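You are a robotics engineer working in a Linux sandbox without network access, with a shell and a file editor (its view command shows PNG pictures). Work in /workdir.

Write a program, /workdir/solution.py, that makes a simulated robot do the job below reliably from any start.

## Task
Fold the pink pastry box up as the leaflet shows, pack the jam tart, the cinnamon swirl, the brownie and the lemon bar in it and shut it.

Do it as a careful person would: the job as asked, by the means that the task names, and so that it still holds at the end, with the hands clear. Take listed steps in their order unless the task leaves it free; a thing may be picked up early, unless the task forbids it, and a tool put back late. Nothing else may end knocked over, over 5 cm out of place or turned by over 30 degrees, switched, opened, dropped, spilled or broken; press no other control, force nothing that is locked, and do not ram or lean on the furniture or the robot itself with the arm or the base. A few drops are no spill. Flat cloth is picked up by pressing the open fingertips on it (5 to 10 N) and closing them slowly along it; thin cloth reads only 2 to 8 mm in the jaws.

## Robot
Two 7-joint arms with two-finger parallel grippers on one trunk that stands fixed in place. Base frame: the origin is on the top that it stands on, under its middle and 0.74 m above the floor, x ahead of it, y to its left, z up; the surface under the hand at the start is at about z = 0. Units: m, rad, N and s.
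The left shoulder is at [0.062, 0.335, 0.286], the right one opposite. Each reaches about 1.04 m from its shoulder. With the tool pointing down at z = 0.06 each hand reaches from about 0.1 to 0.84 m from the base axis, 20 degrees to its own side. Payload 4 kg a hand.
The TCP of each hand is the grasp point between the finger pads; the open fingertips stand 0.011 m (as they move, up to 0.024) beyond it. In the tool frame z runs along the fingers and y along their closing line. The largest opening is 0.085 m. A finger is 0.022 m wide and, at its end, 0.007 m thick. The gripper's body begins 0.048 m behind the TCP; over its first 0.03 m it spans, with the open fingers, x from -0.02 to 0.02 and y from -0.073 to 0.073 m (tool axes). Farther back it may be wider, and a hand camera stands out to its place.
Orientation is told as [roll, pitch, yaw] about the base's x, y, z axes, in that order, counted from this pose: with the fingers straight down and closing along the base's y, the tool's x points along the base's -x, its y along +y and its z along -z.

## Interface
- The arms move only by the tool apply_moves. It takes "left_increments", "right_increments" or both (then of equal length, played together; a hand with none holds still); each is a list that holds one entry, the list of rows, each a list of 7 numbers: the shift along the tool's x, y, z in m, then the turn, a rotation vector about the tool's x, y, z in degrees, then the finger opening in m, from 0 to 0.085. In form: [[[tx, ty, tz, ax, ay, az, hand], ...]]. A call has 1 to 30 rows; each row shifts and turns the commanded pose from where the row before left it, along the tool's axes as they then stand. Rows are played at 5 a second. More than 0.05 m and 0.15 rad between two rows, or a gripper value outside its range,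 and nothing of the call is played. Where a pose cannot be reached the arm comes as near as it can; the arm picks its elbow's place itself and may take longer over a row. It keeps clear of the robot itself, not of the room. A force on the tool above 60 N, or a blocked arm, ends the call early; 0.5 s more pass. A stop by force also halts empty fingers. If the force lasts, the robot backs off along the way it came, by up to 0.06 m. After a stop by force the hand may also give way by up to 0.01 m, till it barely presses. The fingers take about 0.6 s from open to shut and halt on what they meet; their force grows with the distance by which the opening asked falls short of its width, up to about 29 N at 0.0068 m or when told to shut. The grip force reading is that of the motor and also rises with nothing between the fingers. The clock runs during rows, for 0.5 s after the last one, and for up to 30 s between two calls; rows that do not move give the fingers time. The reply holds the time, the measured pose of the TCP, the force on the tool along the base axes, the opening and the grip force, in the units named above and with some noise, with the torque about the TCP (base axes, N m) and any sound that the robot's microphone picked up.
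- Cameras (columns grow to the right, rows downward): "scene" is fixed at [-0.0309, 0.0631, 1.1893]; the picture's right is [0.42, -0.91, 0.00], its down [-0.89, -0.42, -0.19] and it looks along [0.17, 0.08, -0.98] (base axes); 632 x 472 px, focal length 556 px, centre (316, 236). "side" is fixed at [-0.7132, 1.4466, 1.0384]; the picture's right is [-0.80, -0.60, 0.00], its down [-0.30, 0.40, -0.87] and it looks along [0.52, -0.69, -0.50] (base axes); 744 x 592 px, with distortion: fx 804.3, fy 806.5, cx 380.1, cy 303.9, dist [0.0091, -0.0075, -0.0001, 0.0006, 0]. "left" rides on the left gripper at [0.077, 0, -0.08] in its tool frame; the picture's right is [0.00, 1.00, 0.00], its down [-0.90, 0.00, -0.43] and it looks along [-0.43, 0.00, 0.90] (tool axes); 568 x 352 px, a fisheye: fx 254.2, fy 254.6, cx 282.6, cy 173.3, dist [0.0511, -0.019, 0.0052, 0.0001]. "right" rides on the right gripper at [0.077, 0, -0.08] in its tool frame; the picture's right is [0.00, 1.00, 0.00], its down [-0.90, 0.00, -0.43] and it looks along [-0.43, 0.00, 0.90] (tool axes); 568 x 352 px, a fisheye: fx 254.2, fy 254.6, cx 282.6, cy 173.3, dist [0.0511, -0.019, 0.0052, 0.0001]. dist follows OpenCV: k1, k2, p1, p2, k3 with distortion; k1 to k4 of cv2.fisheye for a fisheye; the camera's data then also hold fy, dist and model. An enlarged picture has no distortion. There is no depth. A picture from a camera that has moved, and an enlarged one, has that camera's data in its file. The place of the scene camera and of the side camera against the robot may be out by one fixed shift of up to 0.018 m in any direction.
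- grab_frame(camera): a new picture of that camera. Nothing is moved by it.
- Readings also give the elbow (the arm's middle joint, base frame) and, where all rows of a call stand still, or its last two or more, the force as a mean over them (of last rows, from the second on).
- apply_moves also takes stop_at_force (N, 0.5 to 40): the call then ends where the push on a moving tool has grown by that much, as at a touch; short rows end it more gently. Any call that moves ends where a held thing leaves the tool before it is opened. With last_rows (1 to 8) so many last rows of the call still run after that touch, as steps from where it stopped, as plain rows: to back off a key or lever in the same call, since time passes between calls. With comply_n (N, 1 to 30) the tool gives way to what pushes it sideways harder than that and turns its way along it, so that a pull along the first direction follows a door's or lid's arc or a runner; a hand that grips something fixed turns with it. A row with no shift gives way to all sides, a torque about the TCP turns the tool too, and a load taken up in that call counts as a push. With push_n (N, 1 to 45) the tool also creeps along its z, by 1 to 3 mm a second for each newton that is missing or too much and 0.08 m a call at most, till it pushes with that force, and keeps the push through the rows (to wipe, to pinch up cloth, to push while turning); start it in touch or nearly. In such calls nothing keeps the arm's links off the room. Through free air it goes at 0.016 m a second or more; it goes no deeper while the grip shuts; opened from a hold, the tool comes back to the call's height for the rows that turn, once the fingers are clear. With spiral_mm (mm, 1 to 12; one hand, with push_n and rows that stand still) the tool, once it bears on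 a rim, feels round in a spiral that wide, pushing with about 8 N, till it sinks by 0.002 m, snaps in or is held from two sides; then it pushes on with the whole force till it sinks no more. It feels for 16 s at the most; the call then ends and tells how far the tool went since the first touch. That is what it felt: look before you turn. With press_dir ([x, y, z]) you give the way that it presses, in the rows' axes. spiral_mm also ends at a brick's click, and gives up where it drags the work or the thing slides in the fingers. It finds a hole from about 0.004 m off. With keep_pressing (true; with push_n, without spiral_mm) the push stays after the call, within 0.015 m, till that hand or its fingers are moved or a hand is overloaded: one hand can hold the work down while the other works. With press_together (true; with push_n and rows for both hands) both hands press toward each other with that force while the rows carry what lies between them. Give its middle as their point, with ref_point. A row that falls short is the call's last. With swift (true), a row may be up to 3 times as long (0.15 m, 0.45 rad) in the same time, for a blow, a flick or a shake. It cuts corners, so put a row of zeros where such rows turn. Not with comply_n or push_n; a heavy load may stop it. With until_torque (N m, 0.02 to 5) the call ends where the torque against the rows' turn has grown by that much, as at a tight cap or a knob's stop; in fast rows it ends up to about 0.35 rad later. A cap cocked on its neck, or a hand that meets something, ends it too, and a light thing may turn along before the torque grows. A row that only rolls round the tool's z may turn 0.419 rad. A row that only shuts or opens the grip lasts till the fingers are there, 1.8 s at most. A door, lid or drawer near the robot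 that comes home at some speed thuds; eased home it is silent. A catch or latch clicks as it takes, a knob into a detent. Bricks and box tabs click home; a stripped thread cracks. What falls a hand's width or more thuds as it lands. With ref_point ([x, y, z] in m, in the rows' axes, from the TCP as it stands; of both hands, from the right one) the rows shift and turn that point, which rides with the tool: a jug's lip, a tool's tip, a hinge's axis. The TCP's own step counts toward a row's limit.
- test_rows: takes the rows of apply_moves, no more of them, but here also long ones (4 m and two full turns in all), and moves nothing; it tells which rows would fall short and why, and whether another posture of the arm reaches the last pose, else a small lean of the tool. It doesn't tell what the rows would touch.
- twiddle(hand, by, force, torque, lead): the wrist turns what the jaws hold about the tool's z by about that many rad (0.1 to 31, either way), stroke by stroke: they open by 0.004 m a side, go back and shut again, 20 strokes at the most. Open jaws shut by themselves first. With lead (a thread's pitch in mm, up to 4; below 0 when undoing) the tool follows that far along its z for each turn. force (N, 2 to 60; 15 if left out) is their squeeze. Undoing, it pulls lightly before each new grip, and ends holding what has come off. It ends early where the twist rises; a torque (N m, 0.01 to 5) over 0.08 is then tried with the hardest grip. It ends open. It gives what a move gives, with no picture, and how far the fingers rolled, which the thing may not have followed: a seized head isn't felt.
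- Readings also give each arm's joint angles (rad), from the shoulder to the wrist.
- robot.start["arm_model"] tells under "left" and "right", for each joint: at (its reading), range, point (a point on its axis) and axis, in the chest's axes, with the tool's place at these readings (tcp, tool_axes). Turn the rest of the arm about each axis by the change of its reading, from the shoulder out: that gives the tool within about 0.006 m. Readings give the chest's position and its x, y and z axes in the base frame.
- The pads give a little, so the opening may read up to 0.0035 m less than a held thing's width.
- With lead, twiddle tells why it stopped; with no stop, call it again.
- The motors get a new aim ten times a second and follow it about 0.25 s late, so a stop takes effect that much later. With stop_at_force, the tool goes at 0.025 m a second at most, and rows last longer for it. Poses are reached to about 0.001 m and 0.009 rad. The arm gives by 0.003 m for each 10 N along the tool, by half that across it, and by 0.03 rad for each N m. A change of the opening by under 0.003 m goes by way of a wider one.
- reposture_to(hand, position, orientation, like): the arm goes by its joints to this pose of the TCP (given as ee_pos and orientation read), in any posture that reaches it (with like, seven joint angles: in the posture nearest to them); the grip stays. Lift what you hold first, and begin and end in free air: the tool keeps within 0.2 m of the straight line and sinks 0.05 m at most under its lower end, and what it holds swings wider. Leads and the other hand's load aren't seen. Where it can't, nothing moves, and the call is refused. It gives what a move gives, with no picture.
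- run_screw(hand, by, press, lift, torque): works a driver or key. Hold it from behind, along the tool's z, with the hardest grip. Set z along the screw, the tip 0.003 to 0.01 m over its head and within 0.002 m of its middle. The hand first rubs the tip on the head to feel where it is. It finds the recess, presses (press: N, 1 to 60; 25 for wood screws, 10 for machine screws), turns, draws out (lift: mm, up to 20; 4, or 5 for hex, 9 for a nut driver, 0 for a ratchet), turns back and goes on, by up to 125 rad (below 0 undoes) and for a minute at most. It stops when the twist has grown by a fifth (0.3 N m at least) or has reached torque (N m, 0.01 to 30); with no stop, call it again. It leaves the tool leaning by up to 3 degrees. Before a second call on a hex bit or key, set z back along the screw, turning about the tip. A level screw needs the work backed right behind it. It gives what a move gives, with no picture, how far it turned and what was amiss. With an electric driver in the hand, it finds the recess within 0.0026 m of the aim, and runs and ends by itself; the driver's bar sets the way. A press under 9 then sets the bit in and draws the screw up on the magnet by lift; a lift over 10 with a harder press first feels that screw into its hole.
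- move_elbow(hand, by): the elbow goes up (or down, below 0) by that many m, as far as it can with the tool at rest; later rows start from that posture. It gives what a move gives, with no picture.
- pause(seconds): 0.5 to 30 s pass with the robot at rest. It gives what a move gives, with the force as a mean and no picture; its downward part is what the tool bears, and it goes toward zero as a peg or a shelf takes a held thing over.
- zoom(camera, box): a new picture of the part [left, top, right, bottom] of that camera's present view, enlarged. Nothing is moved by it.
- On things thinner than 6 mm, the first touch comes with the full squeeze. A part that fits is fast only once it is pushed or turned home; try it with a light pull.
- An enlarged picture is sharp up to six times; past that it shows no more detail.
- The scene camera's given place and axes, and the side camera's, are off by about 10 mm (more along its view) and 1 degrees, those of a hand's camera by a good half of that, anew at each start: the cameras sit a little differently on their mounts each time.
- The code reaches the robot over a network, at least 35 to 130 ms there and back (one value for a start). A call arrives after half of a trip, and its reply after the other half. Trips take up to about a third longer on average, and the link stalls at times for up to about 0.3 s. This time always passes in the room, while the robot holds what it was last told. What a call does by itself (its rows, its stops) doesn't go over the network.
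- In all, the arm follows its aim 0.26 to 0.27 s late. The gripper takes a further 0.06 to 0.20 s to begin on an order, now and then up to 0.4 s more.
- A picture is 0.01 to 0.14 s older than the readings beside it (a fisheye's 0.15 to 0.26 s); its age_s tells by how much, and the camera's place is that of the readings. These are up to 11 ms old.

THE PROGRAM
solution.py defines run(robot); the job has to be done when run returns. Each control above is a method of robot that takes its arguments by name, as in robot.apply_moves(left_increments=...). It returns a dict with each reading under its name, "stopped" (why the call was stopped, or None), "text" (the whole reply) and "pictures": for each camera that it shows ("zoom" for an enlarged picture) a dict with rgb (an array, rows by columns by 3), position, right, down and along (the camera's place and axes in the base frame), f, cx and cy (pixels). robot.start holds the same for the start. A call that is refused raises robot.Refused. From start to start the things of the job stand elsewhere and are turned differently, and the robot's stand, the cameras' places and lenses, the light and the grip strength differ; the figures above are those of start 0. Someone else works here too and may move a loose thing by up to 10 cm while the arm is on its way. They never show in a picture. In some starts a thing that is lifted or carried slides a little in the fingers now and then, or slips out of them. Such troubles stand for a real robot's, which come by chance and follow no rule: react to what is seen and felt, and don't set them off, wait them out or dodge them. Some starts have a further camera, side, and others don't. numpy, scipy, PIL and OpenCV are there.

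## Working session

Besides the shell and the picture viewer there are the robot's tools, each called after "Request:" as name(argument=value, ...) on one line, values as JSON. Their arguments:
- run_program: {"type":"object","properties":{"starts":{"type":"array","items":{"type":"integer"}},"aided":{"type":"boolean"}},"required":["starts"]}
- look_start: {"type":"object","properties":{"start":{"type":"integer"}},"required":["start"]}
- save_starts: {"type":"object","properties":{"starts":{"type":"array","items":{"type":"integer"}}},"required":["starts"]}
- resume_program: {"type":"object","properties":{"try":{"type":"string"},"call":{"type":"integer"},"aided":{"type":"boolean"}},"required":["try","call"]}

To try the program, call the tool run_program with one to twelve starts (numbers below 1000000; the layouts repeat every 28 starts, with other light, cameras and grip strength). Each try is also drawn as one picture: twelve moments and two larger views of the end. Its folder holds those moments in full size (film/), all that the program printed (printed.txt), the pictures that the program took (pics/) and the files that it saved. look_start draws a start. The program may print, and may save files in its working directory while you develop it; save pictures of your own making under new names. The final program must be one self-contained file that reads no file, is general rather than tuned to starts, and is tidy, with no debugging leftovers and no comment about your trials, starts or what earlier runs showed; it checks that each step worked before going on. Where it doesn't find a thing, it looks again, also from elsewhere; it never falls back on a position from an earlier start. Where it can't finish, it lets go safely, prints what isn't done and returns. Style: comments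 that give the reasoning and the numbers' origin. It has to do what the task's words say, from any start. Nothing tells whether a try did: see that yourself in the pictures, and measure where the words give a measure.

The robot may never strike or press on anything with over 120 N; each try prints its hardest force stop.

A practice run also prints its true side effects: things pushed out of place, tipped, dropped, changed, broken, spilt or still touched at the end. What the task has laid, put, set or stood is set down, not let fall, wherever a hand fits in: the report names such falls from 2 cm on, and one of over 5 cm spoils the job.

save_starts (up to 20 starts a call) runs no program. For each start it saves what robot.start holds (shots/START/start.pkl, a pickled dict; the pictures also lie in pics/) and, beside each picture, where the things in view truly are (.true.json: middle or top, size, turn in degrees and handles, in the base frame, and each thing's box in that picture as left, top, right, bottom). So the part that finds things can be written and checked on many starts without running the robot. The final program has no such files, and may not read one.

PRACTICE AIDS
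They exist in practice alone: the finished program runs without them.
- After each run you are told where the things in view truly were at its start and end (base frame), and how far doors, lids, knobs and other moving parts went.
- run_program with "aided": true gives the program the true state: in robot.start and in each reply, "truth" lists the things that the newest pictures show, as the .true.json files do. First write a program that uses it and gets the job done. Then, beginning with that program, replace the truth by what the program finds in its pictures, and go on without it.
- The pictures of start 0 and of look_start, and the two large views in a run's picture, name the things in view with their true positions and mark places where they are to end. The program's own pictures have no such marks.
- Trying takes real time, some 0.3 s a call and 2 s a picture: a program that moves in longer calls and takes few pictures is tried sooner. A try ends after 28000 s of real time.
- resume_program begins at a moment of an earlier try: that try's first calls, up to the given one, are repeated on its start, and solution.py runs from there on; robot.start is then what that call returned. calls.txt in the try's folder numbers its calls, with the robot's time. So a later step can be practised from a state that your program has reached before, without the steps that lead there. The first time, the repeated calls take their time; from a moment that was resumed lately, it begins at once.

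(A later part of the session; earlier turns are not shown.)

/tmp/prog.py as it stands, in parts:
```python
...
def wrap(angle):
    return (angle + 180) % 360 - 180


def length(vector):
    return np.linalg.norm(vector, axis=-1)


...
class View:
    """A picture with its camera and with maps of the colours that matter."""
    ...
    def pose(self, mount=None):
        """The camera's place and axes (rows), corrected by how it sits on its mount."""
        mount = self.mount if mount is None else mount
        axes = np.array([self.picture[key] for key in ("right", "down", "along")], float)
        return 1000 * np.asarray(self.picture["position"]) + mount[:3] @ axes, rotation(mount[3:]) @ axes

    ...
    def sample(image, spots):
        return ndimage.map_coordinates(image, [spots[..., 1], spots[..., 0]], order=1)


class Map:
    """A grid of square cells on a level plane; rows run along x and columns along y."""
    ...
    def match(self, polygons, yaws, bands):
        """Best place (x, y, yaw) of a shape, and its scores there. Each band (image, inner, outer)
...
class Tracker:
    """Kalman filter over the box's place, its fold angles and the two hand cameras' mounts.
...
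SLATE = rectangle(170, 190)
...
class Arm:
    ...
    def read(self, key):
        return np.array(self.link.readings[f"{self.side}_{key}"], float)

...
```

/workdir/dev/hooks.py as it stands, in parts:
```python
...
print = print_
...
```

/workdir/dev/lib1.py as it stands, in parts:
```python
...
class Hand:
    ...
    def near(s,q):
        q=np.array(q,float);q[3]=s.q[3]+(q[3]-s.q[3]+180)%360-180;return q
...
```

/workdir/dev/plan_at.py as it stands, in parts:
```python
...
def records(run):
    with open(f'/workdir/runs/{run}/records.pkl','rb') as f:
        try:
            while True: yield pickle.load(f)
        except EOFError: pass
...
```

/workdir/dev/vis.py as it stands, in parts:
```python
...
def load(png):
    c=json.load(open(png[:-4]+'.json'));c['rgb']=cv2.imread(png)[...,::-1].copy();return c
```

```bash
cd /workdir; cat src/g_job.py
```

```text
# ---------------------------------------------------------------------------- the job

class Job:
    TRIES = 6
    # Overlapping views of the table in the arms' reach, from opposed yaws so that they also
    # calibrate the cameras. The first two draw the hands back from the wall, not yet mapped.
    SURVEY = [("right", 280, -330, 70), ("left", 260, 110, 10), ("right", 400, -230, 180),
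              ("right", 280, -420, 280), ("left", 400, 100, 180), ("left", 300, 150, 270)]

    # What has been handled since the box was last inspected: the spot from above which it is
    # best seen, the panel, and the fold angles that may have come of it.
    NO_DOUBT = ((0, 40), "base", [{}])

    def __init__(self, robot):
        self.link = Link(robot)
        self.arms = [Arm(self.link, side) for side in SHOULDERS]
        self.room, self.box = Room(), Tracker()
        self.planner = Planner(self.room, self.box, self.arms)
        self.hover_height = self.planner.hover_height
        self.pastries = order_of_packing()
        self.doubt = self.NO_DOUBT

    # -- moving the hands

    def in_base(self, poses):
        return in_base(poses, self.box.place)

    def move(self, arm, poses, **how):
        arm.go(*self.in_base(poses), **how)

    def hover(self, pose):
        """The pose, in the base frame, above a pose of the box frame."""
        return changed(self.in_base(pose), Z, self.hover_height())

    def descend(self, arm, pose):
        arm.sink(self.in_base(pose))

    def swing(self, arm, out, radius, first, last, force, step, force_angle):
        """Go on along an arc whose radius has risen from out by first degrees, pushing along it."""
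        def spoke(angle):
            return np.array([out, UP]).T @ heading(angle)

        angles = np.linspace(first, last, int(np.radians(abs(last - first)) * radius / step) + 2)
        path = [arm.pose + np.append(radius * (spoke(a) - spoke(first)), np.zeros(3)) for a in angles[1:]]
        if not arm.play(path, push=force * spoke(force_angle)):
            raise Trouble(f"the {arm.side} hand was stopped on its arc")

    def travel(self, arm, goal, make_room=True):
        other = self.planner.other(arm)
        crowded = make_room and gap_between(arm.balls(goal), other.present_balls()) < 25
        route = None if crowded else self.planner.hand_route(arm, goal)
        if route is None and make_room:
            self.park(other)
            route = self.planner.hand_route(arm, goal)
        if route is None:
            raise OutOfReach(f"the {arm.side} hand has no clear way")
        arm.go(*route, settle=True)
        arm.straighten(roomy=goal[Z] >= HIGH and not arm.load)

    def park(self, arm):
        """Put a hand up and out to its own side, where the other arm never needs to be."""
        aside = np.array([240, 120 * np.sign(arm.shoulder[1])])
        yaw = bearing(aside) + np.clip(arm.roll(arm.pose), 60, 300)
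        self.travel(arm, np.array([*(arm.shoulder[:2] + aside), HIGH, yaw, 0, arm.pose[GRIP]]), make_room=False)

    def clear_way(self, arm, poses):
        """Park the other hand if it is near the poses that this one is about to go through."""
        other = self.planner.other(arm)
        if gap_between(arm.balls(poses), other.present_balls()).min() < 40:
            self.park(other)

    def set_down(self, arm, pose, leeway=10):
        """Lower the pastry in the hand until it stands, which it should at pose, and let it go.
        It may have slid down in the fingers by the leeway; anything higher is an obstacle."""
        arm.sink(changed(pose, Z, pose[Z] + PASTRY_HEIGHT + 6))
        for _ in range(4):
            if arm.pose[Z] > pose[Z] + 1:
                arm.feel(UP * (pose[Z] - 2 - arm.pose[Z]), 2.5)
        if arm.pose[Z] > pose[Z] + leeway:
            raise Trouble("the pastry has landed on something")
        arm.unload()
        arm.set_jaws(min(85, arm.jaws() + 6))
        arm.rise(self.hover_height())

    def put_back(self, arm):
        """Return the pastry in a hand to where it was taken, or else lower it where it is."""
        take = arm.load.taken
        with contextlib.suppress(Trouble):
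            arm.rise(self.hover_height())
            self.travel(arm, changed(take, Z, self.hover_height()))
            self.set_down(arm, take, PASTRY_HEIGHT)
        if arm.load:
            arm.unload()
            arm.feel(UP * (take[Z] - SLATE_TOP - arm.pose[Z]), 4)

    def let_go(self):
        """Get both hands off the box, whatever they were doing."""
        for arm in self.arms:
            with contextlib.suppress(Trouble):
                if arm.load:
                    self.put_back(arm)
                if arm.jaws() > 0.9 and arm.read("gripper_force") > 3:
                    arm.set_jaws(min(85, arm.jaws() + 20))
        for arm in sorted(self.arms, key=lambda arm: -arm.pose[Z]):
            with contextlib.suppress(Trouble):
                arm.rise(max(self.hover_height(), arm.pose[Z] + 50 * (arm.pose[Z] < 250)))
        self.box.expect_angles({"base": 0}, 0.01)

    # -- looking

    def view(self, arm):
        picture = self.link.call("grab_frame", camera=arm.side)["pictures"][arm.side]
        return View(picture, arm.side, self.box.mount(arm.side), laden=any(a.load for a in self.arms))

    def views_of(self, spot, target, height):
        """Pictures from above spot, for as long as they are asked for: first from height, then
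        from higher up and from other sides."""
        used = []
        for height in (height, HIGH, HIGH, HIGH):
            arm, pose = self.planner.viewpoint(spot, target, height, used)
            self.travel(arm, pose)
            used.append(pose)
            yield self.view(arm)

    def survey(self):
        """Map the table, and find the blank, the slate and the pastries."""
        for arm in self.arms:
            arm.rise(Room.CLUTTER_HEIGHT + 50)
            arm.straighten(roomy=False)
        views = []
        for side, x, y, yaw in self.SURVEY:
            arm = self.arms[list(SHOULDERS).index(side)]
            if not arm.sighted:
                # The other hand stands in, as far across as it reaches.
                arm, y = self.planner.other(arm), np.clip(y, -130, 130)
            self.travel(arm, np.array([x, y, HIGH, yaw, 0, 0.0]))
            views.append(self.view(arm))
        if not self.box.explain(views, search=(Room.GRID, np.arange(-180, 180, 4))):
            raise Trouble("the blank is not in sight")
        self.room.learn(views, [placed(piece.corners, self.box.place) for piece in PIECES])
        for pastry in self.pastries:
            pastry.locate(views, self.room.slate, 100, SLATE_TOP, cell=2)

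    def look(self, *arms):
        """Measure the box again from where the hands are. Returns how far it has moved."""
        before, views = self.box.place, [self.view(arm) for arm in arms if arm.sighted]
        if views and not self.box.explain(views):
            raise Trouble("the box is not as it was")
        return length((self.box.place - before)[:2])

    def found_in(self, views):
        """Whether pictures show the box as it may be, in its place or else, by the last, somewhere near."""
        x, y, yaw = self.box.place
        near = (Map((x - 420, y - 420), (x + 420, y + 420), 4), yaw + np.arange(-60, 61, 4))
        return self.box.explain(views, self.doubt[2]) or self.box.explain(views[-1:], self.doubt[2], near)

    def inspect(self):
        """Find out where the box is and how far it is folded. One picture is believed only if it
        plainly shows what was hoped for; two folds can have the same outline from one place."""
        vantage, panel, outcomes = self.doubt
        self.box.expect_place(self.box.place, 3)
        before, views = copy.deepcopy(self.box), []
        hoped = outcomes[0].get(panel, self.box.angle(panel))
        spot, target = (placed(point, self.box.place) for point in (vantage, PIECES[INDEX[panel]].corners[:2].mean(0)))
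        for view in self.views_of(spot, target, self.hover_height() + 30):
            views.append(view)
            self.box.become(before)
            if self.found_in(views):
                if len(views) > 1 or (self.box.spread(panel) < 4 and abs(self.box.angle(panel) - hoped) < 12):
                    return
        raise Trouble("the box is not in sight")

    # -- moving the box

    def drag(self, route):
        arm, (start, end), pinned = self.planner.stroke(route)
        self.clear_way(arm, np.linspace(start, end, 5))
        self.travel(arm, changed(start, Z, HOVER))
        arm.go(start + np.append(12 * UP, np.zeros(3)), settle=True)
        arm.touch_down(CARD)
        # The finger grips the card a little better than the table does, by about 0.15 of the
        # push. Under the slate that margin has to be 3 N.
        force = 24 if pinned else 12
        arm.press(force, keep=True)
        shift = changed(end - start, Z, 0)
        arm.play(arm.line([arm.pose + shift], 4 if pinned else 8), push=-force * UP)
        arm.rise(HOVER + 50)
        self.box.expect_place(self.box.place + np.append(0.8 * shift[:2], 0), 12)
        if not (arm.sighted and self.found_in([self.view(arm)])):
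            self.inspect()

    def carry(self, route):
        arm, grip, places = self.planner.leg(route)
        self.clear_way(arm, in_base(grip, places))
        self.travel(arm, self.hover(grip))
        if self.look(arm) > 10:
            return
        self.descend(arm, grip)
        arm.set_jaws(0)
        if not 0.9 < arm.jaws() < 9:
            raise Trouble("no wall is between the fingers")
        places = np.vstack([places[:1], (places[:-2] + places[1:-1] + places[2:]) / 3, places[-1:]])
        arm.go(*in_base(changed(grip, GRIP, 0), places[1:]), step=20, settle=True)
        arm.set_jaws(grip[GRIP])
        arm.rise(self.hover_height())
        self.box.expect_place(places[-1], 3)
        self.look(arm)

    def bring_box(self, options):
        """Slide the box to a place where one of the options can be done, and return that one
        with its run of holds."""
        for _ in range(14):
            option, holds, route = self.planner.choose(options)
            if len(route) == 1:
                return option, holds
            (self.carry if self.planner.grips() else self.drag)(route)
        raise Trouble("the box does not follow the hand")

    # -- the steps

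    def pin(self, holder, hold, fold):
        """Stand the holder's fingertip on the card, and leave it pressing."""
        self.descend(holder, hold + np.append(5 * UP, np.zeros(3)))
        for _ in range(2):
            holder.press(fold.HOLD_FORCE, keep=True)
            if abs(holder.pose[Z] - hold[Z]) < 3:
                break
        else:
            raise Trouble("the holder has not landed where it should")
        if fold.pins_lid:
            self.box.expect_angles({"base": self.box.angle("back wall")}, 2)
        # The push can drag the box along by 2 or 3 mm.
        self.box.expect_place(self.box.place, 2)

    def fold(self, folds):
        """Try one of the folds, and take it off the list if it has come out well."""
        if not any(fold.done(self) for fold in folds):
            option, holds = self.bring_box([option for fold in folds for option in fold.options(self)])
            worker, holder, hold = option.arm, self.planner.other(option.arm), holds[1]
            fold, path = option.tag
            self.travel(holder, self.hover(hold))
            if gap_between(worker.balls(self.hover(path[0])), holder.present_balls()) < 0:
                raise OutOfReach("the hands are in each other's way")
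            self.travel(worker, self.hover(path[0]), make_room=False)
            if self.look(worker, holder) > 12:
                return
            self.pin(holder, hold, fold)
            if self.look(worker, holder) > 8:
                raise Trouble("the box has slid under the holder")
            worker.rehearse(self.in_base(path[:fold.REHEARSED]))
            self.doubt = (fold.vantage, fold.panel, fold.outcomes(self.box))
            fold.perform(self, holder, worker, path)
            self.box.expect_angles(fold.result, 5)
            for arm in (worker, holder):
                arm.rise(self.hover_height())
            self.box.expect_angles({"base": 0}, 0.01)
            self.inspect()
            if not fold.done(self):
                fold.try_harder(self.box)
                raise Trouble(f"the {fold.panel} stands at only {self.box.angle(fold.panel):.0f} degrees")
        self.doubt = self.NO_DOUBT
        folds[:] = [fold for fold in folds if not fold.done(self)]

    def surroundings(self, pastry):
        others = [other for other in self.pastries if other is not pastry and other.place is not None]
        return Surroundings(pastry, others, self.planner)

    def find_pastry(self, pastry):
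        """Look for it where it was last known to be, then on the slate, then in the box."""
        for spot in [spot for spot in (pastry.place, self.room.slate, self.box.place) if spot is not None]:
            for view in itertools.islice(self.views_of(spot, spot, 260), 2):
                if pastry.locate([view], spot, 150, SLATE_TOP, cell=2):
                    pastry.locate([view], pastry.place, 15, self.surroundings(pastry).foot)
                    return
        raise Trouble(f"the {pastry.name} is not in sight")

    def pick(self, pastry, arm, take):
        """Pick a pastry up, about as planned in take. A hand that cannot see has the other look."""
        planned, width = pastry.place, take[GRIP]
        take = changed(take, GRIP, width + Surroundings.SPARE)
        if not arm.sighted:
            self.find_pastry(pastry)
        self.travel(arm, changed(take, Z, self.hover_height()))
        there = not arm.sighted or pastry.locate([self.view(arm)], planned, 25, pastry.foot)
        pastry.seen = False
        if not there or length((pastry.place - planned)[:2]) > 15:
            raise Trouble(f"the {pastry.name} is not where it was")
        take[:2] += (pastry.place - planned)[:2]
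        if not pastry.round:
            take[YAW] += wrap(2 * (pastry.place - planned)[2]) / 2
        arm.sink(take)
        # Asking for 4 mm less than its width squeezes it with 6 to 11 N.
        arm.set_jaws(width - 4)
        arm.go(arm.pose, settle=True)
        if abs(arm.jaws() - width) > 2.8:
            raise Trouble(f"the {pastry.name} is not between the fingers")
        arm.load, pastry.taken = pastry, arm.pose
        arm.rise(self.hover_height())

    def rescue(self, pastry):
        """A pastry that lies tilted, or on the card, cannot be gripped so that it fits its slot.
        It is first taken, by whatever grasp there is room for, to where it lies flat and free."""
        arm, take, put = self.surroundings(pastry).into_the_open()
        self.pick(pastry, arm, take)
        put[YAW:] = arm.pose[YAW:]
        self.travel(arm, changed(put, Z, self.hover_height()))
        self.set_down(arm, put, np.inf)
        self.find_pastry(pastry)

    def place(self, pastry):
        option, _ = self.bring_box(list(self.surroundings(pastry).into_slot()))
        arm = option.arm
        self.pick(pastry, arm, option.tag)
        put = changed(option.poses[0], GRIP, arm.pose[GRIP])
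        self.travel(arm, self.hover(put))
        if self.look(arm) > 10:
            raise Trouble("the box has been moved")
        self.set_down(arm, self.in_base(put))
        # The hand has felt it stand on the box's floor. Only a picture that shows otherwise counts.
        self.box.expect_place(self.box.place, 2)
        view = self.view(arm)
        self.box.explain([view])
        if pastry.locate([view], pastry.slot_in(self.box), 30, CARD) and pastry.misfit(self.box) > 12:
            raise Trouble(f"the {pastry.name} has missed its slot")

    def pack(self, pastries):
        """Put the first of the pastries in its slot, and take it off the list."""
        pastry = pastries[0]
        for packed in set(self.pastries) - set(pastries):
            packed.place, packed.foot = packed.slot_in(self.box), CARD
        if not pastry.seen:
            self.find_pastry(pastry)
        if pastry.misfit(self.box) > 5:
            if not self.surroundings(pastry).flat:
                self.rescue(pastry)
            self.room.move_slate(self.room.slate, [stray.place for stray in pastries if stray.foot == 0])
            self.place(pastry)
        pastries.remove(pastry)

    def attempt(self, what, step, items):
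        """Call step until it has worked off all the items, each within so many tries."""
        self.planner.failed.clear()
        failures, lost, cramped = 0, False, False
        while items:
            try:
                if cramped:
                    for arm in self.arms:
                        self.park(arm)
                if lost:
                    self.inspect()
                count, lost, cramped = len(items), False, False
                step(items)
                failures *= len(items) == count
            except Trouble as trouble:
                failures, lost, cramped = failures + 1, True, isinstance(trouble, OutOfReach)
                print(f"While trying to {what}: {trouble}.")
                self.let_go()
                if failures == self.TRIES:
                    raise GiveUp from trouble
                if failures > (1 if cramped else 2):
                    self.planner.failed.append(self.box.place)

    def run(self):
        steps = [(what, self.fold, folds) for what, folds in leaflet_steps()]
        steps += [("pack the pastries", self.pack, list(self.pastries)), ("shut the lid", self.fold, [Shut()])]
        try:
            self.survey()
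            while steps:
                self.attempt(*steps[0])
                steps.pop(0)
            print("The box is folded, packed and shut.")
        except (GiveUp, Trouble):
            print("Not done: " + "; ".join(step[0] for step in steps) + ".")
        self.let_go()


def run(robot):
    Job(robot).run()
```

```bash
cd /workdir; cat dev/hooks.py dev/mock.py dev/build.sh dev/plan_at.py dev/sum.sh dev/lg.sh dev/vb.sh dev/ed.py
```

```text
# ============================ development hooks (never part of the final program)
import pickle as _pk, time as _tm, traceback as _tb, os as _os
np.set_printoptions(precision=1, suppress=True, linewidth=220)
_LOG = open("log.txt", "w")
_T0 = _tm.time()
TRUTH = {}
_print = print
FRESH = set()
_S = {"clock": 0, "n": 0}
_SHORT = dict(zip(NAMES, "b Rs Ls Rfe Lfe F T I Rbe Lbe B L Rw Lw Fl".split()))
_TN = {"right wing": "right lid wing", "left wing": "left lid wing", "flap": "lid flap"}
USE_TRUTH = globals().get("USE_TRUTH", False)
TRIES = globals().get("TRIES")
if TRIES:
    Job.TRIES = TRIES
STOP_AFTER = globals().get("STOP_AFTER")


def log(*a):
    _print(f"[{_S['clock']:.0f} #{_S['n']}]", *a, file=_LOG, flush=True)


def print_(*a, _p=print):
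    log("PRINT", *a)


def _take(r):
    _S["clock"] = r.get("clock", _S["clock"])
    if r.get("truth"):
        FRESH.clear()
    for t in r.get("truth") or []:
        TRUTH[t["name"]] = t
        FRESH.add(t["name"])


def true_state():
    b = TRUTH.get("pink pastry box")
    if not b:
        return None
    ang = [b["tilt"]] + [TRUTH.get("pink pastry box " + _TN.get(n, n), {}).get("now", 0) for n in NAMES[1:]]
    return np.array([b["centre"][0] * 1000, b["centre"][1] * 1000, b["yaw"]]), np.array(ang, float)


def angs(a, skip=(0, 90)):
    return " ".join(f"{_SHORT[n]}={x:.0f}" for n, x in zip(NAMES, a) if min(abs(x - s) for s in skip) > 1.6)


_call = Link.call


_VER = open("verbose.txt", "w")
_JOINTS = open("joints.pkl", "wb")


def call(self, control, **kw):
    r = _call(self, control, **kw)
    _S["n"] += 1
    _take(r)
    if control == "test_rows":
        if "every row" not in r["text"]:
            log("   TEST", r["text"][:400].replace("\n", " | "))
        return r
    for l in r.get("text", "").split("\n"):
        if any(w in l for w in ("out of reach", "passed its limit", "blocked", "left the", "slip", "heard")) and not l.startswith("truth") and control != "move_elbow":
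            log("   TXT", l[:230])
    job = _S.get("job")
    if control != "grab_frame" and job:
        t = true_state() or (job.box.place, job.box.angles)
        _pk.dump((_S["n"], {k: r[k] for k in r if k.startswith(("left_", "right_"))}), _JOINTS)
        _JOINTS.flush()
        for arm in job.arms:
            if f"{arm.side}_increments" in kw or kw.get("hand") == arm.side or (control == "pause" and arm is _S.get("last")):
                _S["last"] = arm
                ax = Rotation.from_euler("xyz", arm.read("orientation")).as_matrix() * [-1, 1, -1]
                tip = 1000 * arm.read("ee_pos") + ax[:, 2] * overhang(arm.jaws())
                _print(f"#{_S['n']} {_S['clock']:.0f}", _tb.extract_stack()[-4].name[:9], arm.side[0], local(tip, t[0]), "F", turned(arm.read("force"), -t[0][2]),
                       f"g {arm.jaws():.1f}/{float(arm.read('gripper_force')):.0f}",
                       angs(t[1]) if t[1].round().tolist() != _S.get("ang") else "", "STOP" if r["stopped"] else "",
                       "|", (1000 * arm.read("ee_pos")).round().astype(int), "q", np.degrees(arm.read("joint angles")).round().astype(int), file=_VER, flush=True)
                _S["ang"] = t[1].round().tolist()
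    for name, t in TRUTH.items():
        if name in FRESH and ("pink" not in name or name == "pink pastry box") and "centre" in t:
            c, old = np.array(t["centre"]) * 1000, _S.get("pos " + name)
            held = job and (any(a.load for a in job.arms) or (name == "pink pastry box" and any(f.name in ("carry", "drag") for f in _tb.extract_stack()[-8:])))
            if old is not None and length((c - old)[:2]) > 8 and not held:
                log("   MOVED", name, old, "->", c, t.get("yaw"), t.get("tilt"))
            _S["pos " + name] = c
    return r


Link.call = call
_view = Job.view
RECORDS = open("records.pkl", "wb")


def view(self, arm):
    v = _view(self, arm)
    p = dict(v.picture)
    p["rgb"] = cv2.imencode(".png", np.asarray(p["rgb"]))[1]
    _pk.dump(dict(picture=p, side=arm.side, state=self.box.state.copy(), cover=self.box.cover.copy(), loose=self.box.loose.copy(), laden=v.laden, doubt=self.doubt,
                  truth=true_state(), things={k: TRUTH[k] for k in TRUTH if "pink" not in k}, n=_S["n"], tag=_S.get("tag"), pose=arm.pose.copy(),
                  caller=[f.name for f in _tb.extract_stack()[-6:-1]]), RECORDS)
    RECORDS.flush()
    return v


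Job.view = view
_explain = Tracker.explain
_belied = Tracker._belied


def explain(self, views, guesses=({},), search=None):
    r = _explain(self, views, guesses, search)
    t = true_state()
    head = "  " + ("look" if len(guesses) == 1 else "INSPECT") + ("-search" if search else "") + " " + "".join(v.side[0] for v in views)
    bel = [round(float(_belied(self, v))) for v in views]
    head += ("" if r else " FAILED") + (f" bel {bel}" if max(bel) > 3 else "")
    if t is None:
        log(head, self.place, angs(self.angles))
        return r
    e = self.place - t[0]
    e[2] = wrap(e[2])
    e[:2] = turned(e[:2], -t[0][2])
    d = self.angles - t[1]
    fresh = ["pink pastry box " + _TN.get(n, n) in FRESH for n in NAMES]
    log(head, "err", e, ("| " + angs(t[1])) if len(guesses) > 1 else "", "|", " ".join(f"{_SHORT[n]}{x:+.0f}" for n, x, f in zip(NAMES, d, fresh) if abs(x) > 4 and f))
    return r


Tracker.explain = explain


def _wrap_log(cls, name, show):
    old = getattr(cls, name)

    def new(self, *a, **k):
        t = _tm.process_time()
        r = old(self, *a, **k)
        log(show(self, a, r), f"({_tm.process_time() - t:.1f}s)")
        return r
    setattr(cls, name, new)


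def _opt(self, a, r):
    o, h, route = r
    tag = o.tag[0].panel if isinstance(o.tag, tuple) else f"take {o.tag}"
    _S["tag"] = tag
    return f"choose {tag} {o.arm.side[0]} {o.poses[1][3:5]} hold {None if h is None else h[1][[0, 1, 3, 4]]} {route[0]} -> {route[-1] if len(route) > 1 else 'stay'}"


_wrap_log(Planner, "choose", _opt)
_wrap_log(Planner, "leg", lambda s, a, r: f" leg {r[0].side[0]} {r[1][[0, 1, 3]]} {len(r[2])}/{len(a[0])}")
_wrap_log(Job, "survey", lambda s, a, r: f"survey {s.box.place} slate {s.room.slate} {[p.place for p in s.pastries]}")
_survey = Job.survey


RESUME = globals().get("RESUME")   # (run folder, call, first step)


def survey(self):
    _S["job"] = self
    if RESUME:
        d = _pk.load(open(f"/workdir/runs/{RESUME[0]}/room.pkl", "rb"))
        self.room.obstacles, self.room.slate = d["obstacles"], d["slate"]
        self.room.set_clutter(d["obstacles"]["clutter"][0] < 0)
        _pk.dump(d, open("room.pkl", "wb"))
        for p, q in zip(self.pastries, d["pastries"]):
            p.place, p.seen = q, q is not None
        with open(f"/workdir/runs/{RESUME[0]}/records.pkl", "rb") as f, contextlib.suppress(EOFError):
            while True:
                r = _pk.load(f)
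                if r["n"] > RESUME[1]:
                    break
                self.box.state[:], self.box.cover, rec = r["state"], r["cover"], r
        t = rec["truth"]
        if t:
            for n, x in zip(NAMES, t[1]):
                TRUTH.setdefault("pink pastry box " + _TN.get(n, n), {"now": x})
            t = true_state() or t
            self.box.expect_place(t[0], 1)
            self.box.expect_angles({n: x for n, x in zip(NAMES[1:], t[1][1:]) if abs(x) > 2}, 2)
            if t[1][INDEX["inner wall"]] > 85:
                self.box.expect_angles(RollFront().result, 0.7)
        _S["skip"] = True
        _S["n"] = RESUME[1]
        return
    _survey(self)
    _pk.dump(dict(obstacles={k: (v[0].astype("f4"), v[1]) for k, v in self.room.obstacles.items()}, slate=self.room.slate, box=self.box.place,
                  pastries=[p.place for p in self.pastries], truth=dict(TRUTH), poses=[a.pose for a in self.arms]), open("room.pkl", "wb"))
    if STOP_AFTER == "survey":
        raise GiveUp


Job.survey = survey
_locate = Pastry.locate


def locate(self, *a, **k):
    r = _locate(self, *a, **k)
    t = TRUTH.get(self.name)
    if t:
        tp = np.array([t["centre"][0] * 1000, t["centre"][1] * 1000, t["yaw"]])
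        e = None if self.place is None else np.append((self.place - tp)[:2], 0 if self.round else wrap(2 * (self.place - tp)[2]) / 2)
        log("  locate", self.name, r, "err", e, "true", tp, t["centre"][2], t["tilt"])
    else:
        log("  locate", self.name, r, self.place)
    return r


Pastry.locate = locate
_attempt = Job.attempt


def attempt(self, what, *a):
    if _S.get("skip") and RESUME[2] not in what:
        return
    _S["skip"] = False
    log("==", what, f"real {_tm.time() - _T0:.0f}")
    _attempt(self, what, *a)
    if STOP_AFTER and STOP_AFTER in what:
        raise GiveUp


Job.attempt = attempt
print = print_


def run(robot):
    _take(robot.start)
    try:
        job = Job(robot)
        job.run()
    except Exception:
        log(_tb.format_exc())
        return
    log("END", f"real {_tm.time() - _T0:.0f}")
    t = true_state()
    if t:
        log(angs(t[1]), {p.name: (local(np.array(TRUTH[p.name]["centre"]) * 1000, t[0]).round().tolist(), TRUTH[p.name]["tilt"]) for p in job.pastries})
# kinematic dry run of the planning: python3 dev/mock.py [-v] starts...
import pickle,sys,time,glob,json,os
_dir=os.getcwd()
open('/tmp/prog.py','w').write("".join(open(f).read() for f in sorted(glob.glob('src/?_*.py'))))
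exec(compile(open('/tmp/prog.py').read(),'/tmp/prog.py','exec'))
np.set_printoptions(precision=0,suppress=True,linewidth=200)
ROOMS=pickle.load(open('dev/rooms0.pkl','rb'))
VERB='-v' in sys.argv
class Bot:
    class Refused(Exception): pass
S={}
def setup(job,s):
    r=ROOMS[s];G=Room.GRID;room=job.room
    corners=cv2.boxPoints(cv2.minAreaRect(G.xy[r['free']].astype('f4')))
    table=G.drawn([corners])>0
    a,b=sorted(corners[np.argsort(corners[:,0])[2:]],key=lambda c:c[1])
    room.obstacles['wall']=((G.xy-a)@heading(bearing(b-a)+90),np.inf)
    room.obstacles['near edge']=(G.xy[...,0]+70+WALL,CARD)
    hole=ndimage.binary_opening(table&~r['free']&(G.xy[...,0]>200)&(G.xy[...,1]>-100),np.ones((16,16)))
    hole=ndimage.binary_dilation(hole,iterations=3)&~r['free']
    room.set_clutter((hole|~table)&(G.xy[...,0]>=90))
    room.move_slate(r['slate']);job.box.expect_place(r['box'],1)
    for p in job.pastries: p.place=r['pastries'][p.name].copy();p.seen=True
def read(self,key):
    if not hasattr(self,'axes'): return np.array(self.link.readings[f'{self.side}_{key}'],float)
    if key=='ee_pos': return self.pose[:3]/1000
    if key=='elbow': return self.balls(self.pose)[len(HAND_BALLS)+2]/1000
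    return np.array(0.)
_sync=Arm.sync
def sync(self):
    if not hasattr(self,'axes'): _sync(self)
def play(self,path,push=None,**o):
    job=S['job'];P=np.array(path);S['rows']+=len(P);S['calls']+=1+(len(P)-1)//30
    span=length(self.to_wrist(P));roll=self.roll(P)
    if span.min()<245 or span.max()>735 or roll.min()<5 or roll.max()>355:
        raise Trouble(f'MOCK short {self.side} span {span.min():.0f} {span.max():.0f} roll {roll.min():.0f} {roll.max():.0f} {P[-1]}')
    B=self.balls(P);oth=job.planner.other(self).present_balls()
    g=gap_between(B,oth).min()
    if g<-12: S['warn'].append(f'{S["tag"]}: arms {g:.0f}')
    for kind,gap in job.room.gaps(B):
        m=(gap-RADII)[...,slice(None) if kind in('wall','clutter') else HAND].min()
        if m<-3 and kind!='slate': S['warn'].append(f'{S["tag"]}: {kind} {m:.0f}')
    self.pose=P[-1].copy();self.axes=tool_axes(self.pose);return True
def touch_down(self,h): self.pose[Z]+=h-self.tip()[2]
def jaws(self): return S['w'] if self.pose[GRIP]>20 else 2.
def press(self,f,keep=False):
    if keep and self.tip()[2]<14: touch_down(self,CARD+11*abs(np.sin(np.radians(self.pose[LEAN]))))
    elif keep: self.pose[Z]-=5
Arm.read,Arm.sync,Arm.play,Arm.touch_down,Arm.jaws,Arm.press=read,sync,play,touch_down,jaws,press
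Arm.feel=lambda self,shift,f:self.play([self.pose+np.append(shift,[0,0,0])])
PushUp.lift_edge=lambda *a:None
Link.clicks=property(lambda s:time.time(),lambda s,v:None)
Arm.rehearse=lambda *a:None
Arm.straighten=lambda *a,**k:None
Link.wait=lambda *a:None
Job.view=lambda s,a:S.__setitem__('pics',S['pics']+1)
Tracker.explain=lambda *a,**k:True
Tracker.spread=lambda *a:0
def locate(self,views,centre,radius,foot,**k):
    S['w']=self.size[-1];self.seen=True;self.foot=foot
    if foot==CARD: self.place=centre.copy()
    return True
Pastry.locate=locate
_choose=Planner.choose
def choose(self,options):
    t=time.time();o,h,route=_choose(self,options)
    S['tag']=o.tag[0].panel if isinstance(o.tag,tuple) else 'take'
    if len(route)>1: S['moves']+=1
    if VERB: print('  ',S['tag'],o.arm.side[0],o.poses[1][3:5],None if h is None else h[1][[0,1,3,4]],route[0],route[-1] if len(route)>1 else 'stay',f'{time.time()-t:.1f}s')
    return o,h,route
Planner.choose=choose
if os.path.exists('dev/mock_extra.py'): exec(open('dev/mock_extra.py').read())
def one(s):
    r=Bot();r.start=pickle.load(open(f'shots/{s}/start.pkl','rb'))
    job=Job(r);S.update(job=job,rows=0,calls=0,pics=0,moves=0,warn=[],tag='survey',w=0)
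    def survey():
        setup(job,s)
        for side,x,y,yaw in job.SURVEY:
            a=job.arms[list(SHOULDERS).index(side)];a.pose=np.array([x,y,HIGH,yaw,0,0.]);a.axes=tool_axes(a.pose)
    job.survey=survey
    t=time.time();print(f'--- {s}',end=' ' if not VERB else '\n');job.run()
    print('   ',{k:S[k] for k in('rows','calls','pics','moves')},f'{time.time()-t:.0f}s',sorted(set(S['warn']))[:6],flush=True)
if __name__=='__main__':
    for s in [int(a) for a in sys.argv[1:] if a[0]!='-'] or range(28): one(s)
#!/bin/bash
# build.sh final | build.sh "PYTHON SETTINGS"
cd /workdir
if [ "$1" = final ]; then cat src/?_*.py > solution.py; else (cat src/?_*.py; echo; echo "$1"; cat dev/hooks.py; [ -n "$2" ] && cat $2) > solution.py; fi
python3 -m py_compile solution.py && wc -l solution.py
# exec from a script: job = at(RUN_startN, n) gives a Job with that run's room and box state after call n
import pickle,glob,sys
open('/tmp/prog.py','w').write("".join(open(f).read() for f in sorted(glob.glob('/workdir/src/?_*.py'))))
exec(compile(open('/tmp/prog.py').read(),'/tmp/prog.py','exec'))
np.set_printoptions(precision=0,suppress=True,linewidth=200)
class Bot:
    class Refused(Exception): pass
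def records(run):
    with open(f'/workdir/runs/{run}/records.pkl','rb') as f:
        try:
            while True: yield pickle.load(f)
        except EOFError: pass
def at(run,n):
    r=Bot();r.start=pickle.load(open('/workdir/shots/1/start.pkl','rb'));job=Job(r)
    d=pickle.load(open(f'/workdir/runs/{run}/room.pkl','rb'))
    job.room.obstacles,job.room.slate=d['obstacles'],d['slate'];job.room.set_clutter(d['obstacles']['clutter'][0]<0)
    for p,q in zip(job.pastries,d['pastries']): p.place,p.seen=q,q is not None
    for rec in records(run):
        if rec['n']>n: break
        job.box.state[:],job.box.cover=rec['state'],rec['cover']
    return job
def draw(job,places=(),name='/tmp/v.png',dots=None):
    G=Room.GRID;img=np.full(G.xy.shape[:2]+(3,),255,np.uint8)
    for k,(d,h) in job.room.obstacles.items(): img[d<0]=(90,90,90) if k!='slate' else (200,120,60)
    img=cv2.resize(img,None,fx=3,fy=3,interpolation=0)
    px=lambda p:np.round((p[...,1::-1]-G.low[::-1])/5*3).astype(np.int32)
    for i,pl in enumerate(places):
        for piece,spin,shift in zip(PIECES,*panel_frames(pl,job.box.angles)):
            cv2.polylines(img,[px(piece.corners@spin.T+shift)],True,[(0,0,255),(0,160,0),(255,0,255)][i%3],1)
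    if dots is not None:
        for p in px(dots): cv2.circle(img,tuple(map(int,p)),2,(0,150,255),-1)
    cv2.imwrite(name,np.ascontiguousarray(img[100:620,150:1100][::-1,::-1]))
#!/bin/bash
# sum.sh RUN : troubles per start
for d in /workdir/runs/$1_start*; do echo "--- ${d##*/}"; grep -E "PRINT|TXT|TEST|MOVED|Error|FAILED" $d/log.txt | grep -v -E "click, click|can: row 1$|MOVED.* 1[12]\.\] ->.* 1[12]\.\]|held thing left" | sed -E 's/While trying to //; s/Not done: (.{30}).*/Not done \1/; s/err \[.*//' | cut -c1-150 | uniq -f2 | head -${2:-12}; done
#!/bin/bash
# lg.sh RUN [tail] : condensed log
cut -c1-${W:-190} /workdir/runs/$1/log.txt | grep -v -E "look (l|r|lr|rl) err \[[^]]*\] +\| *$" | grep -v " leg " | tail -${2:-1000}
#!/bin/bash
awk -v a=$2 -v b=$3 '{n=substr($1,2)+0} n>=a&&n<=b' /workdir/runs/$1/verbose.txt | sed -E 's/ \|.*//; s/ +/ /g; s/\[ /[/g' | ( [ -n "$4" ] && sed -E "s/ ($4)=-?[0-9]+//g" || cat ) | cut -c1-150
def sub(p,*pairs):
    s=open(p).read()
    for a,b in pairs:
        assert s.count(a)==1,(p,s.count(a),a[:60])
        s=s.replace(a,b)
    open(p,'w').write(s)
def between(p,a,b,new):
    s=open(p).read();i=s.index(a);j=s.index(b,i) if b else len(s)
    open(p,'w').write(s[:i]+new+s[j:])
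```

```bash
cd /workdir; cp -r src dev/src_054; ls runs | tr '\n' ' ' | cut -c1-2500; echo; cat > /tmp/t.py <<'E'
exec(open('dev/plan_at.py').read())
r=list(records('053_start34'))
print(len(r), r[5]['things'].keys())
for k,v in r[5]['things'].items():
    if 'slate' in k: print(k,v)
E
python3 /tmp/t.py; for d in runs/049_start*; do grep -H -B3 -A6 "slipped" $d/log.txt | cut -c1-200; done | head -40
```

```text
003_start6 004_start4 005_start4 006_start4 007_start4 008_start4 009_start4 010_start4 011_start4 012_start4 013_start4 014_start4 015_start4 016_start4 017_start4 018_start4 019_start4 020_start4 021_start4 022_start4 023_start4 024_start4 025_start4 026_start4 027_start4 028_start4 029_start4 030_start4 031_start4 033_start0 033_start1 033_start2 033_start3 034_start1 034_start15 034_start25 034_start3 034_start6 034_start9 035_start15 035_start6 035_start9 036_start0 036_start2 036_start4 036_start7 037_start4 038_start4 039_start4 040_start4 041_start4 042_start4 043_start4 044_start4 045_start13 045_start19 045_start2 045_start4 045_start7 045_start8 046_start13 046_start19 046_start2 046_start4 046_start7 046_start8 047_start30 047_start32 047_start35 047_start36 047_start41 047_start47 048_start36 049_start31 049_start33 049_start38 049_start39 049_start57 049_start58 049_start64 049_start84 050_start84 053_start32 053_start34 053_start37 053_start38 053_start39 053_start40 053_start41 053_start84 

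143 dict_keys(['jam tart', 'cinnamon swirl', 'brownie', 'lemon bar', 'serving slate'])
serving slate {'name': 'serving slate', 'centre': [0.29, -0.251, 0.005], 'size': [0.17, 0.19, 0.008], 'yaw': 130.0, 'tilt': 0, 'foot_top_z': [0.0, 0.01]}
runs/049_start31/log.txt-[1169 #503]   locate jam tart True err [ 2. -1.  0.] true [ 312. -170. -134.] 0.017 0
runs/049_start31/log.txt-[1179 #509]    TXT heard: thud
runs/049_start31/log.txt-[1179 #509]    TXT stopped in row 11 (left hand): the held thing left the tool; the commanded pose is now the measured one
runs/049_start31/log.txt:[1179 #509] PRINT While trying to pack the pastries: the pastry has slipped out of the left hand.
runs/049_start31/log.txt-[1186 #513]   look l err [-1.4 -0.6 -0.1]  | 
runs/049_start31/log.txt-[1192 #515]   locate jam tart True err [ 0. -3.  0.] true [ 353. -111. -114.] 0.009 0
runs/049_start31/log.txt-[1192 #515] choose take [ 353.  -114.    37.5    0.     0.    51. ] l [43.  0.] hold None [540.5  -9.4  85.9] -> stay (0.0s)
runs/049_start31/log.txt-[1195 #517]   locate jam tart True err [-1. -1.  0.] true [ 353. -111. -114.] 0.009 0
runs/049_start31/log.txt-[1212 #524]   look l FAILED bel [38] err [ -89.5  218.7 -119.1]  | B+42 L+13 Lw+48
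runs/049_start31/log.txt-[1212 #524] PRINT While trying to pack the pastries: the box is not as it was.
runs/049_start64/log.txt-[1060 #450]   locate lemon bar True err [ 0.  0. -1.] true [ 268. -151.  -53.] 0.017 0
runs/049_start64/log.txt-[1072 #456]    TXT heard: thud
runs/049_start64/log.txt-[1072 #456]    TXT stopped in row 11 (left hand): the held thing left the tool; the commanded pose is now the measured one
runs/049_start64/log.txt:[1072 #456] PRINT While trying to pack the pastries: the pastry has slipped out of the left hand.
runs/049_start64/log.txt-[1078 #460]   look l err [-0.6 -1.8 -0.4]  | 
runs/049_start64/log.txt-[1084 #462]   locate lemon bar True err [ 0. -1.  7.] true [265. -79. -19.] 0.014 9
runs/049_start64/log.txt-[1084 #462] choose take [265.  -80.   39.8 168.    0.   34. ] l [-15.   0.] hold None [ 289.6   71.3 -113.4] -> stay (0.0s)
runs/049_start64/log.txt-[1088 #464]   locate lemon bar True err [1. 0. 4.] true [265. -79. -19.] 0.014 9
runs/049_start64/log.txt-[1100 #471]   look l err [-0.4 -2.  -0.3]  | 
runs/049_start64/log.txt-[1110 #477] PRINT While trying to pack the pastries: the pastry has landed on something.
```

```bash
cd /workdir; cat > /tmp/t.py <<'E'
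exec(open('dev/plan_at.py').read())
np.set_printoptions(precision=1)
import os,time
def mk(rec,state):
    p=dict(rec['picture']);p['rgb']=cv2.imdecode(p['rgb'],1)
    return View(p,rec['side'],state[Tracker.MOUNT[rec['side']]])
def fine(views,near,z=6,reach=20,b=6):
    grid=Map(near[:2]-150-reach,near[:2]+150+reach,2)
    grey=other=0
    for view in views:
        spots=grid.spots(view,z)
        steep=length(grid.xy-view.pose()[0][:2])<1.2*view.pose()[0][2]
        grey=grey+steep*view.sample(view.slate,spots);other=other+steep*view.sample(view.wood+view.pink,spots)
    ev=(grey-other)/(grey+other+0.3)
    return grid.match([SLATE],near[2]+np.arange(-8,9,1),[(ev,-b,0),(-ev,0,b)])
for run in sorted(glob.glob('runs/053_*')+glob.glob('runs/049_*')):
    run=os.path.basename(run)
    R=list(records(run));d=pickle.load(open(f'runs/{run}/room.pkl','rb'))
    st=R[6]['state'];views=[mk(r,st) for r in R[:6]]
    t=R[5]['things']['serving slate'];tp=np.array([t['centre'][0]*1000,t['centre'][1]*1000,t['yaw']])
    err=lambda p:np.append((p-tp)[:2],wrap(2*(p-tp)[2])/2)
    t0=time.time();p,s=fine(views,d['slate']);dt=time.time()-t0
    out=f"{run} {err(d['slate'])} -> {err(p)} {s.round(2)} {dt:.1f}s"
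    cl=[r for r in R if 'find_pastry' in r['caller'] or 'pick' in r['caller']][:4]
    for r in cl:
        t=r['things']['serving slate'];tp=np.array([t['centre'][0]*1000,t['centre'][1]*1000,t['yaw']])
        p,s=fine([mk(r,r['state'])],d['slate']);out+=f" | z{r['pose'][2]:.0f} {err(p)} {s.sum():.2f}"
    print(out)
E
python3 /tmp/t.py
```

```text
049_start31 [-3. -1.  2.] -> [-1. -1.  1.] [0.4 0.8] 0.5s | z155 [-1.  1.  0.] 1.02 | z152 [-1.  1.  0.] 1.12 | z154 [ 1. -1.  0.] 1.12 | z155 [-1. -1.  0.] 1.14
049_start33 [-1.  0.  1.] -> [ 1.  2. -1.] [0.6 0.8] 0.5s | z157 [-1.  0.  0.] 1.14 | z157 [-1.  0.  0.] 1.18 | z157 [-1.  0.  0.] 1.04 | z155 [ 1.  0. -1.] 1.14
049_start38 [-5. -2. -1.] -> [-1. -2.  0.] [0.6 0.6] 0.5s
049_start39 [0. 1. 0.] -> [0. 1. 0.] [0.7 0.6] 0.5s
049_start57 [-6. -6. -1.] -> [-2. -2.  0.] [0.6 0.8] 0.5s | z261 [ 0.  0. -1.] 0.90 | z155 [ 0.  0. -1.] 1.14 | z155 [0. 0. 0.] 1.20 | z157 [ 0. -2.  0.] 0.76
049_start58 [-4. -4. -2.] -> [ 0. -2.  2.] [0.3 0.7] 0.5s | z150 [0. 0. 1.] 1.21 | z258 [ 0.  0. -1.] 0.98 | z160 [0. 0. 0.] 1.06 | z262 [ 0.  0. -1.] 0.93
049_start64 [-1. -2.  3.] -> [ 1. -2. -1.] [0.6 0.7] 0.5s | z152 [-1.  0. -1.] 1.15 | z157 [-1.  0. -1.] 1.07 | z260 [ 1. -2.  0.] 0.73 | z157 [-1.  0.  0.] 1.18
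049_start84 [-4.  5.  1.] -> [-2.  3.  0.] [0.7 0.6] 0.5s
053_start32 [-5.  0.  2.] -> [-1.  0.  0.] [0.4 0.8] 0.5s | z163 [-1.  0.  0.] 1.27 | z260 [-1.  0.  0.] 0.85 | z161 [ 1. -2.  0.] 0.74 | z164 [1. 0. 0.] 1.10
053_start34 [-5. -4.  2.] -> [-1.  0.  0.] [0.5 0.8] 0.5s | z161 [-1.  0.  5.] 0.58 | z259 [ 5. -2.  5.] 0.31 | z160 [ 3. -4.  5.] 0.41 | z260 [-59.  -8.  20.] 0.16
053_start37 [-3. -1.  2.] -> [ 1. -1.  1.] [0.5 0.8] 0.5s
053_start38 [-5. -2. -1.] -> [-1. -2.  0.] [0.6 0.6] 0.5s
053_start39 [0. 1. 0.] -> [0. 1. 0.] [0.7 0.6] 0.6s | z160 [0. 1. 0.] 1.19 | z260 [0. 1. 0.] 0.75 | z166 [0. 1. 0.] 0.60 | z260 [0. 1. 0.] 1.21
053_start40 [ 1. -1.  1.] -> [1. 1. 0.] [0.5 0.8] 0.5s | z156 [-1.  1. -1.] 1.19 | z260 [-169. -171.   -7.] 0.00 | z154 [169.  35.  -4.] 0.01 | z261 [-169. -171.   -7.] 0.00
053_start41 [-1. -1.  2.] -> [-1. -1.  0.] [0.6 0.8] 0.5s | z151 [-1.  1.  0.] 1.06 | z260 [-1. -1. -1.] 0.94 | z151 [-1. -1.  0.] 0.71 | z260 [-1.  9.  5.] 0.22
053_start84 [-4.  0.  1.] -> [-2.  2.  0.] [0.7 0.7] 0.5s | z156 [-2.  2.  0.] 1.18 | z259 [-2.  0.  0.] 1.18 | z154 [-2.  0. -1.] 0.92 | z262 [-2.  0.  0.] 1.26
```

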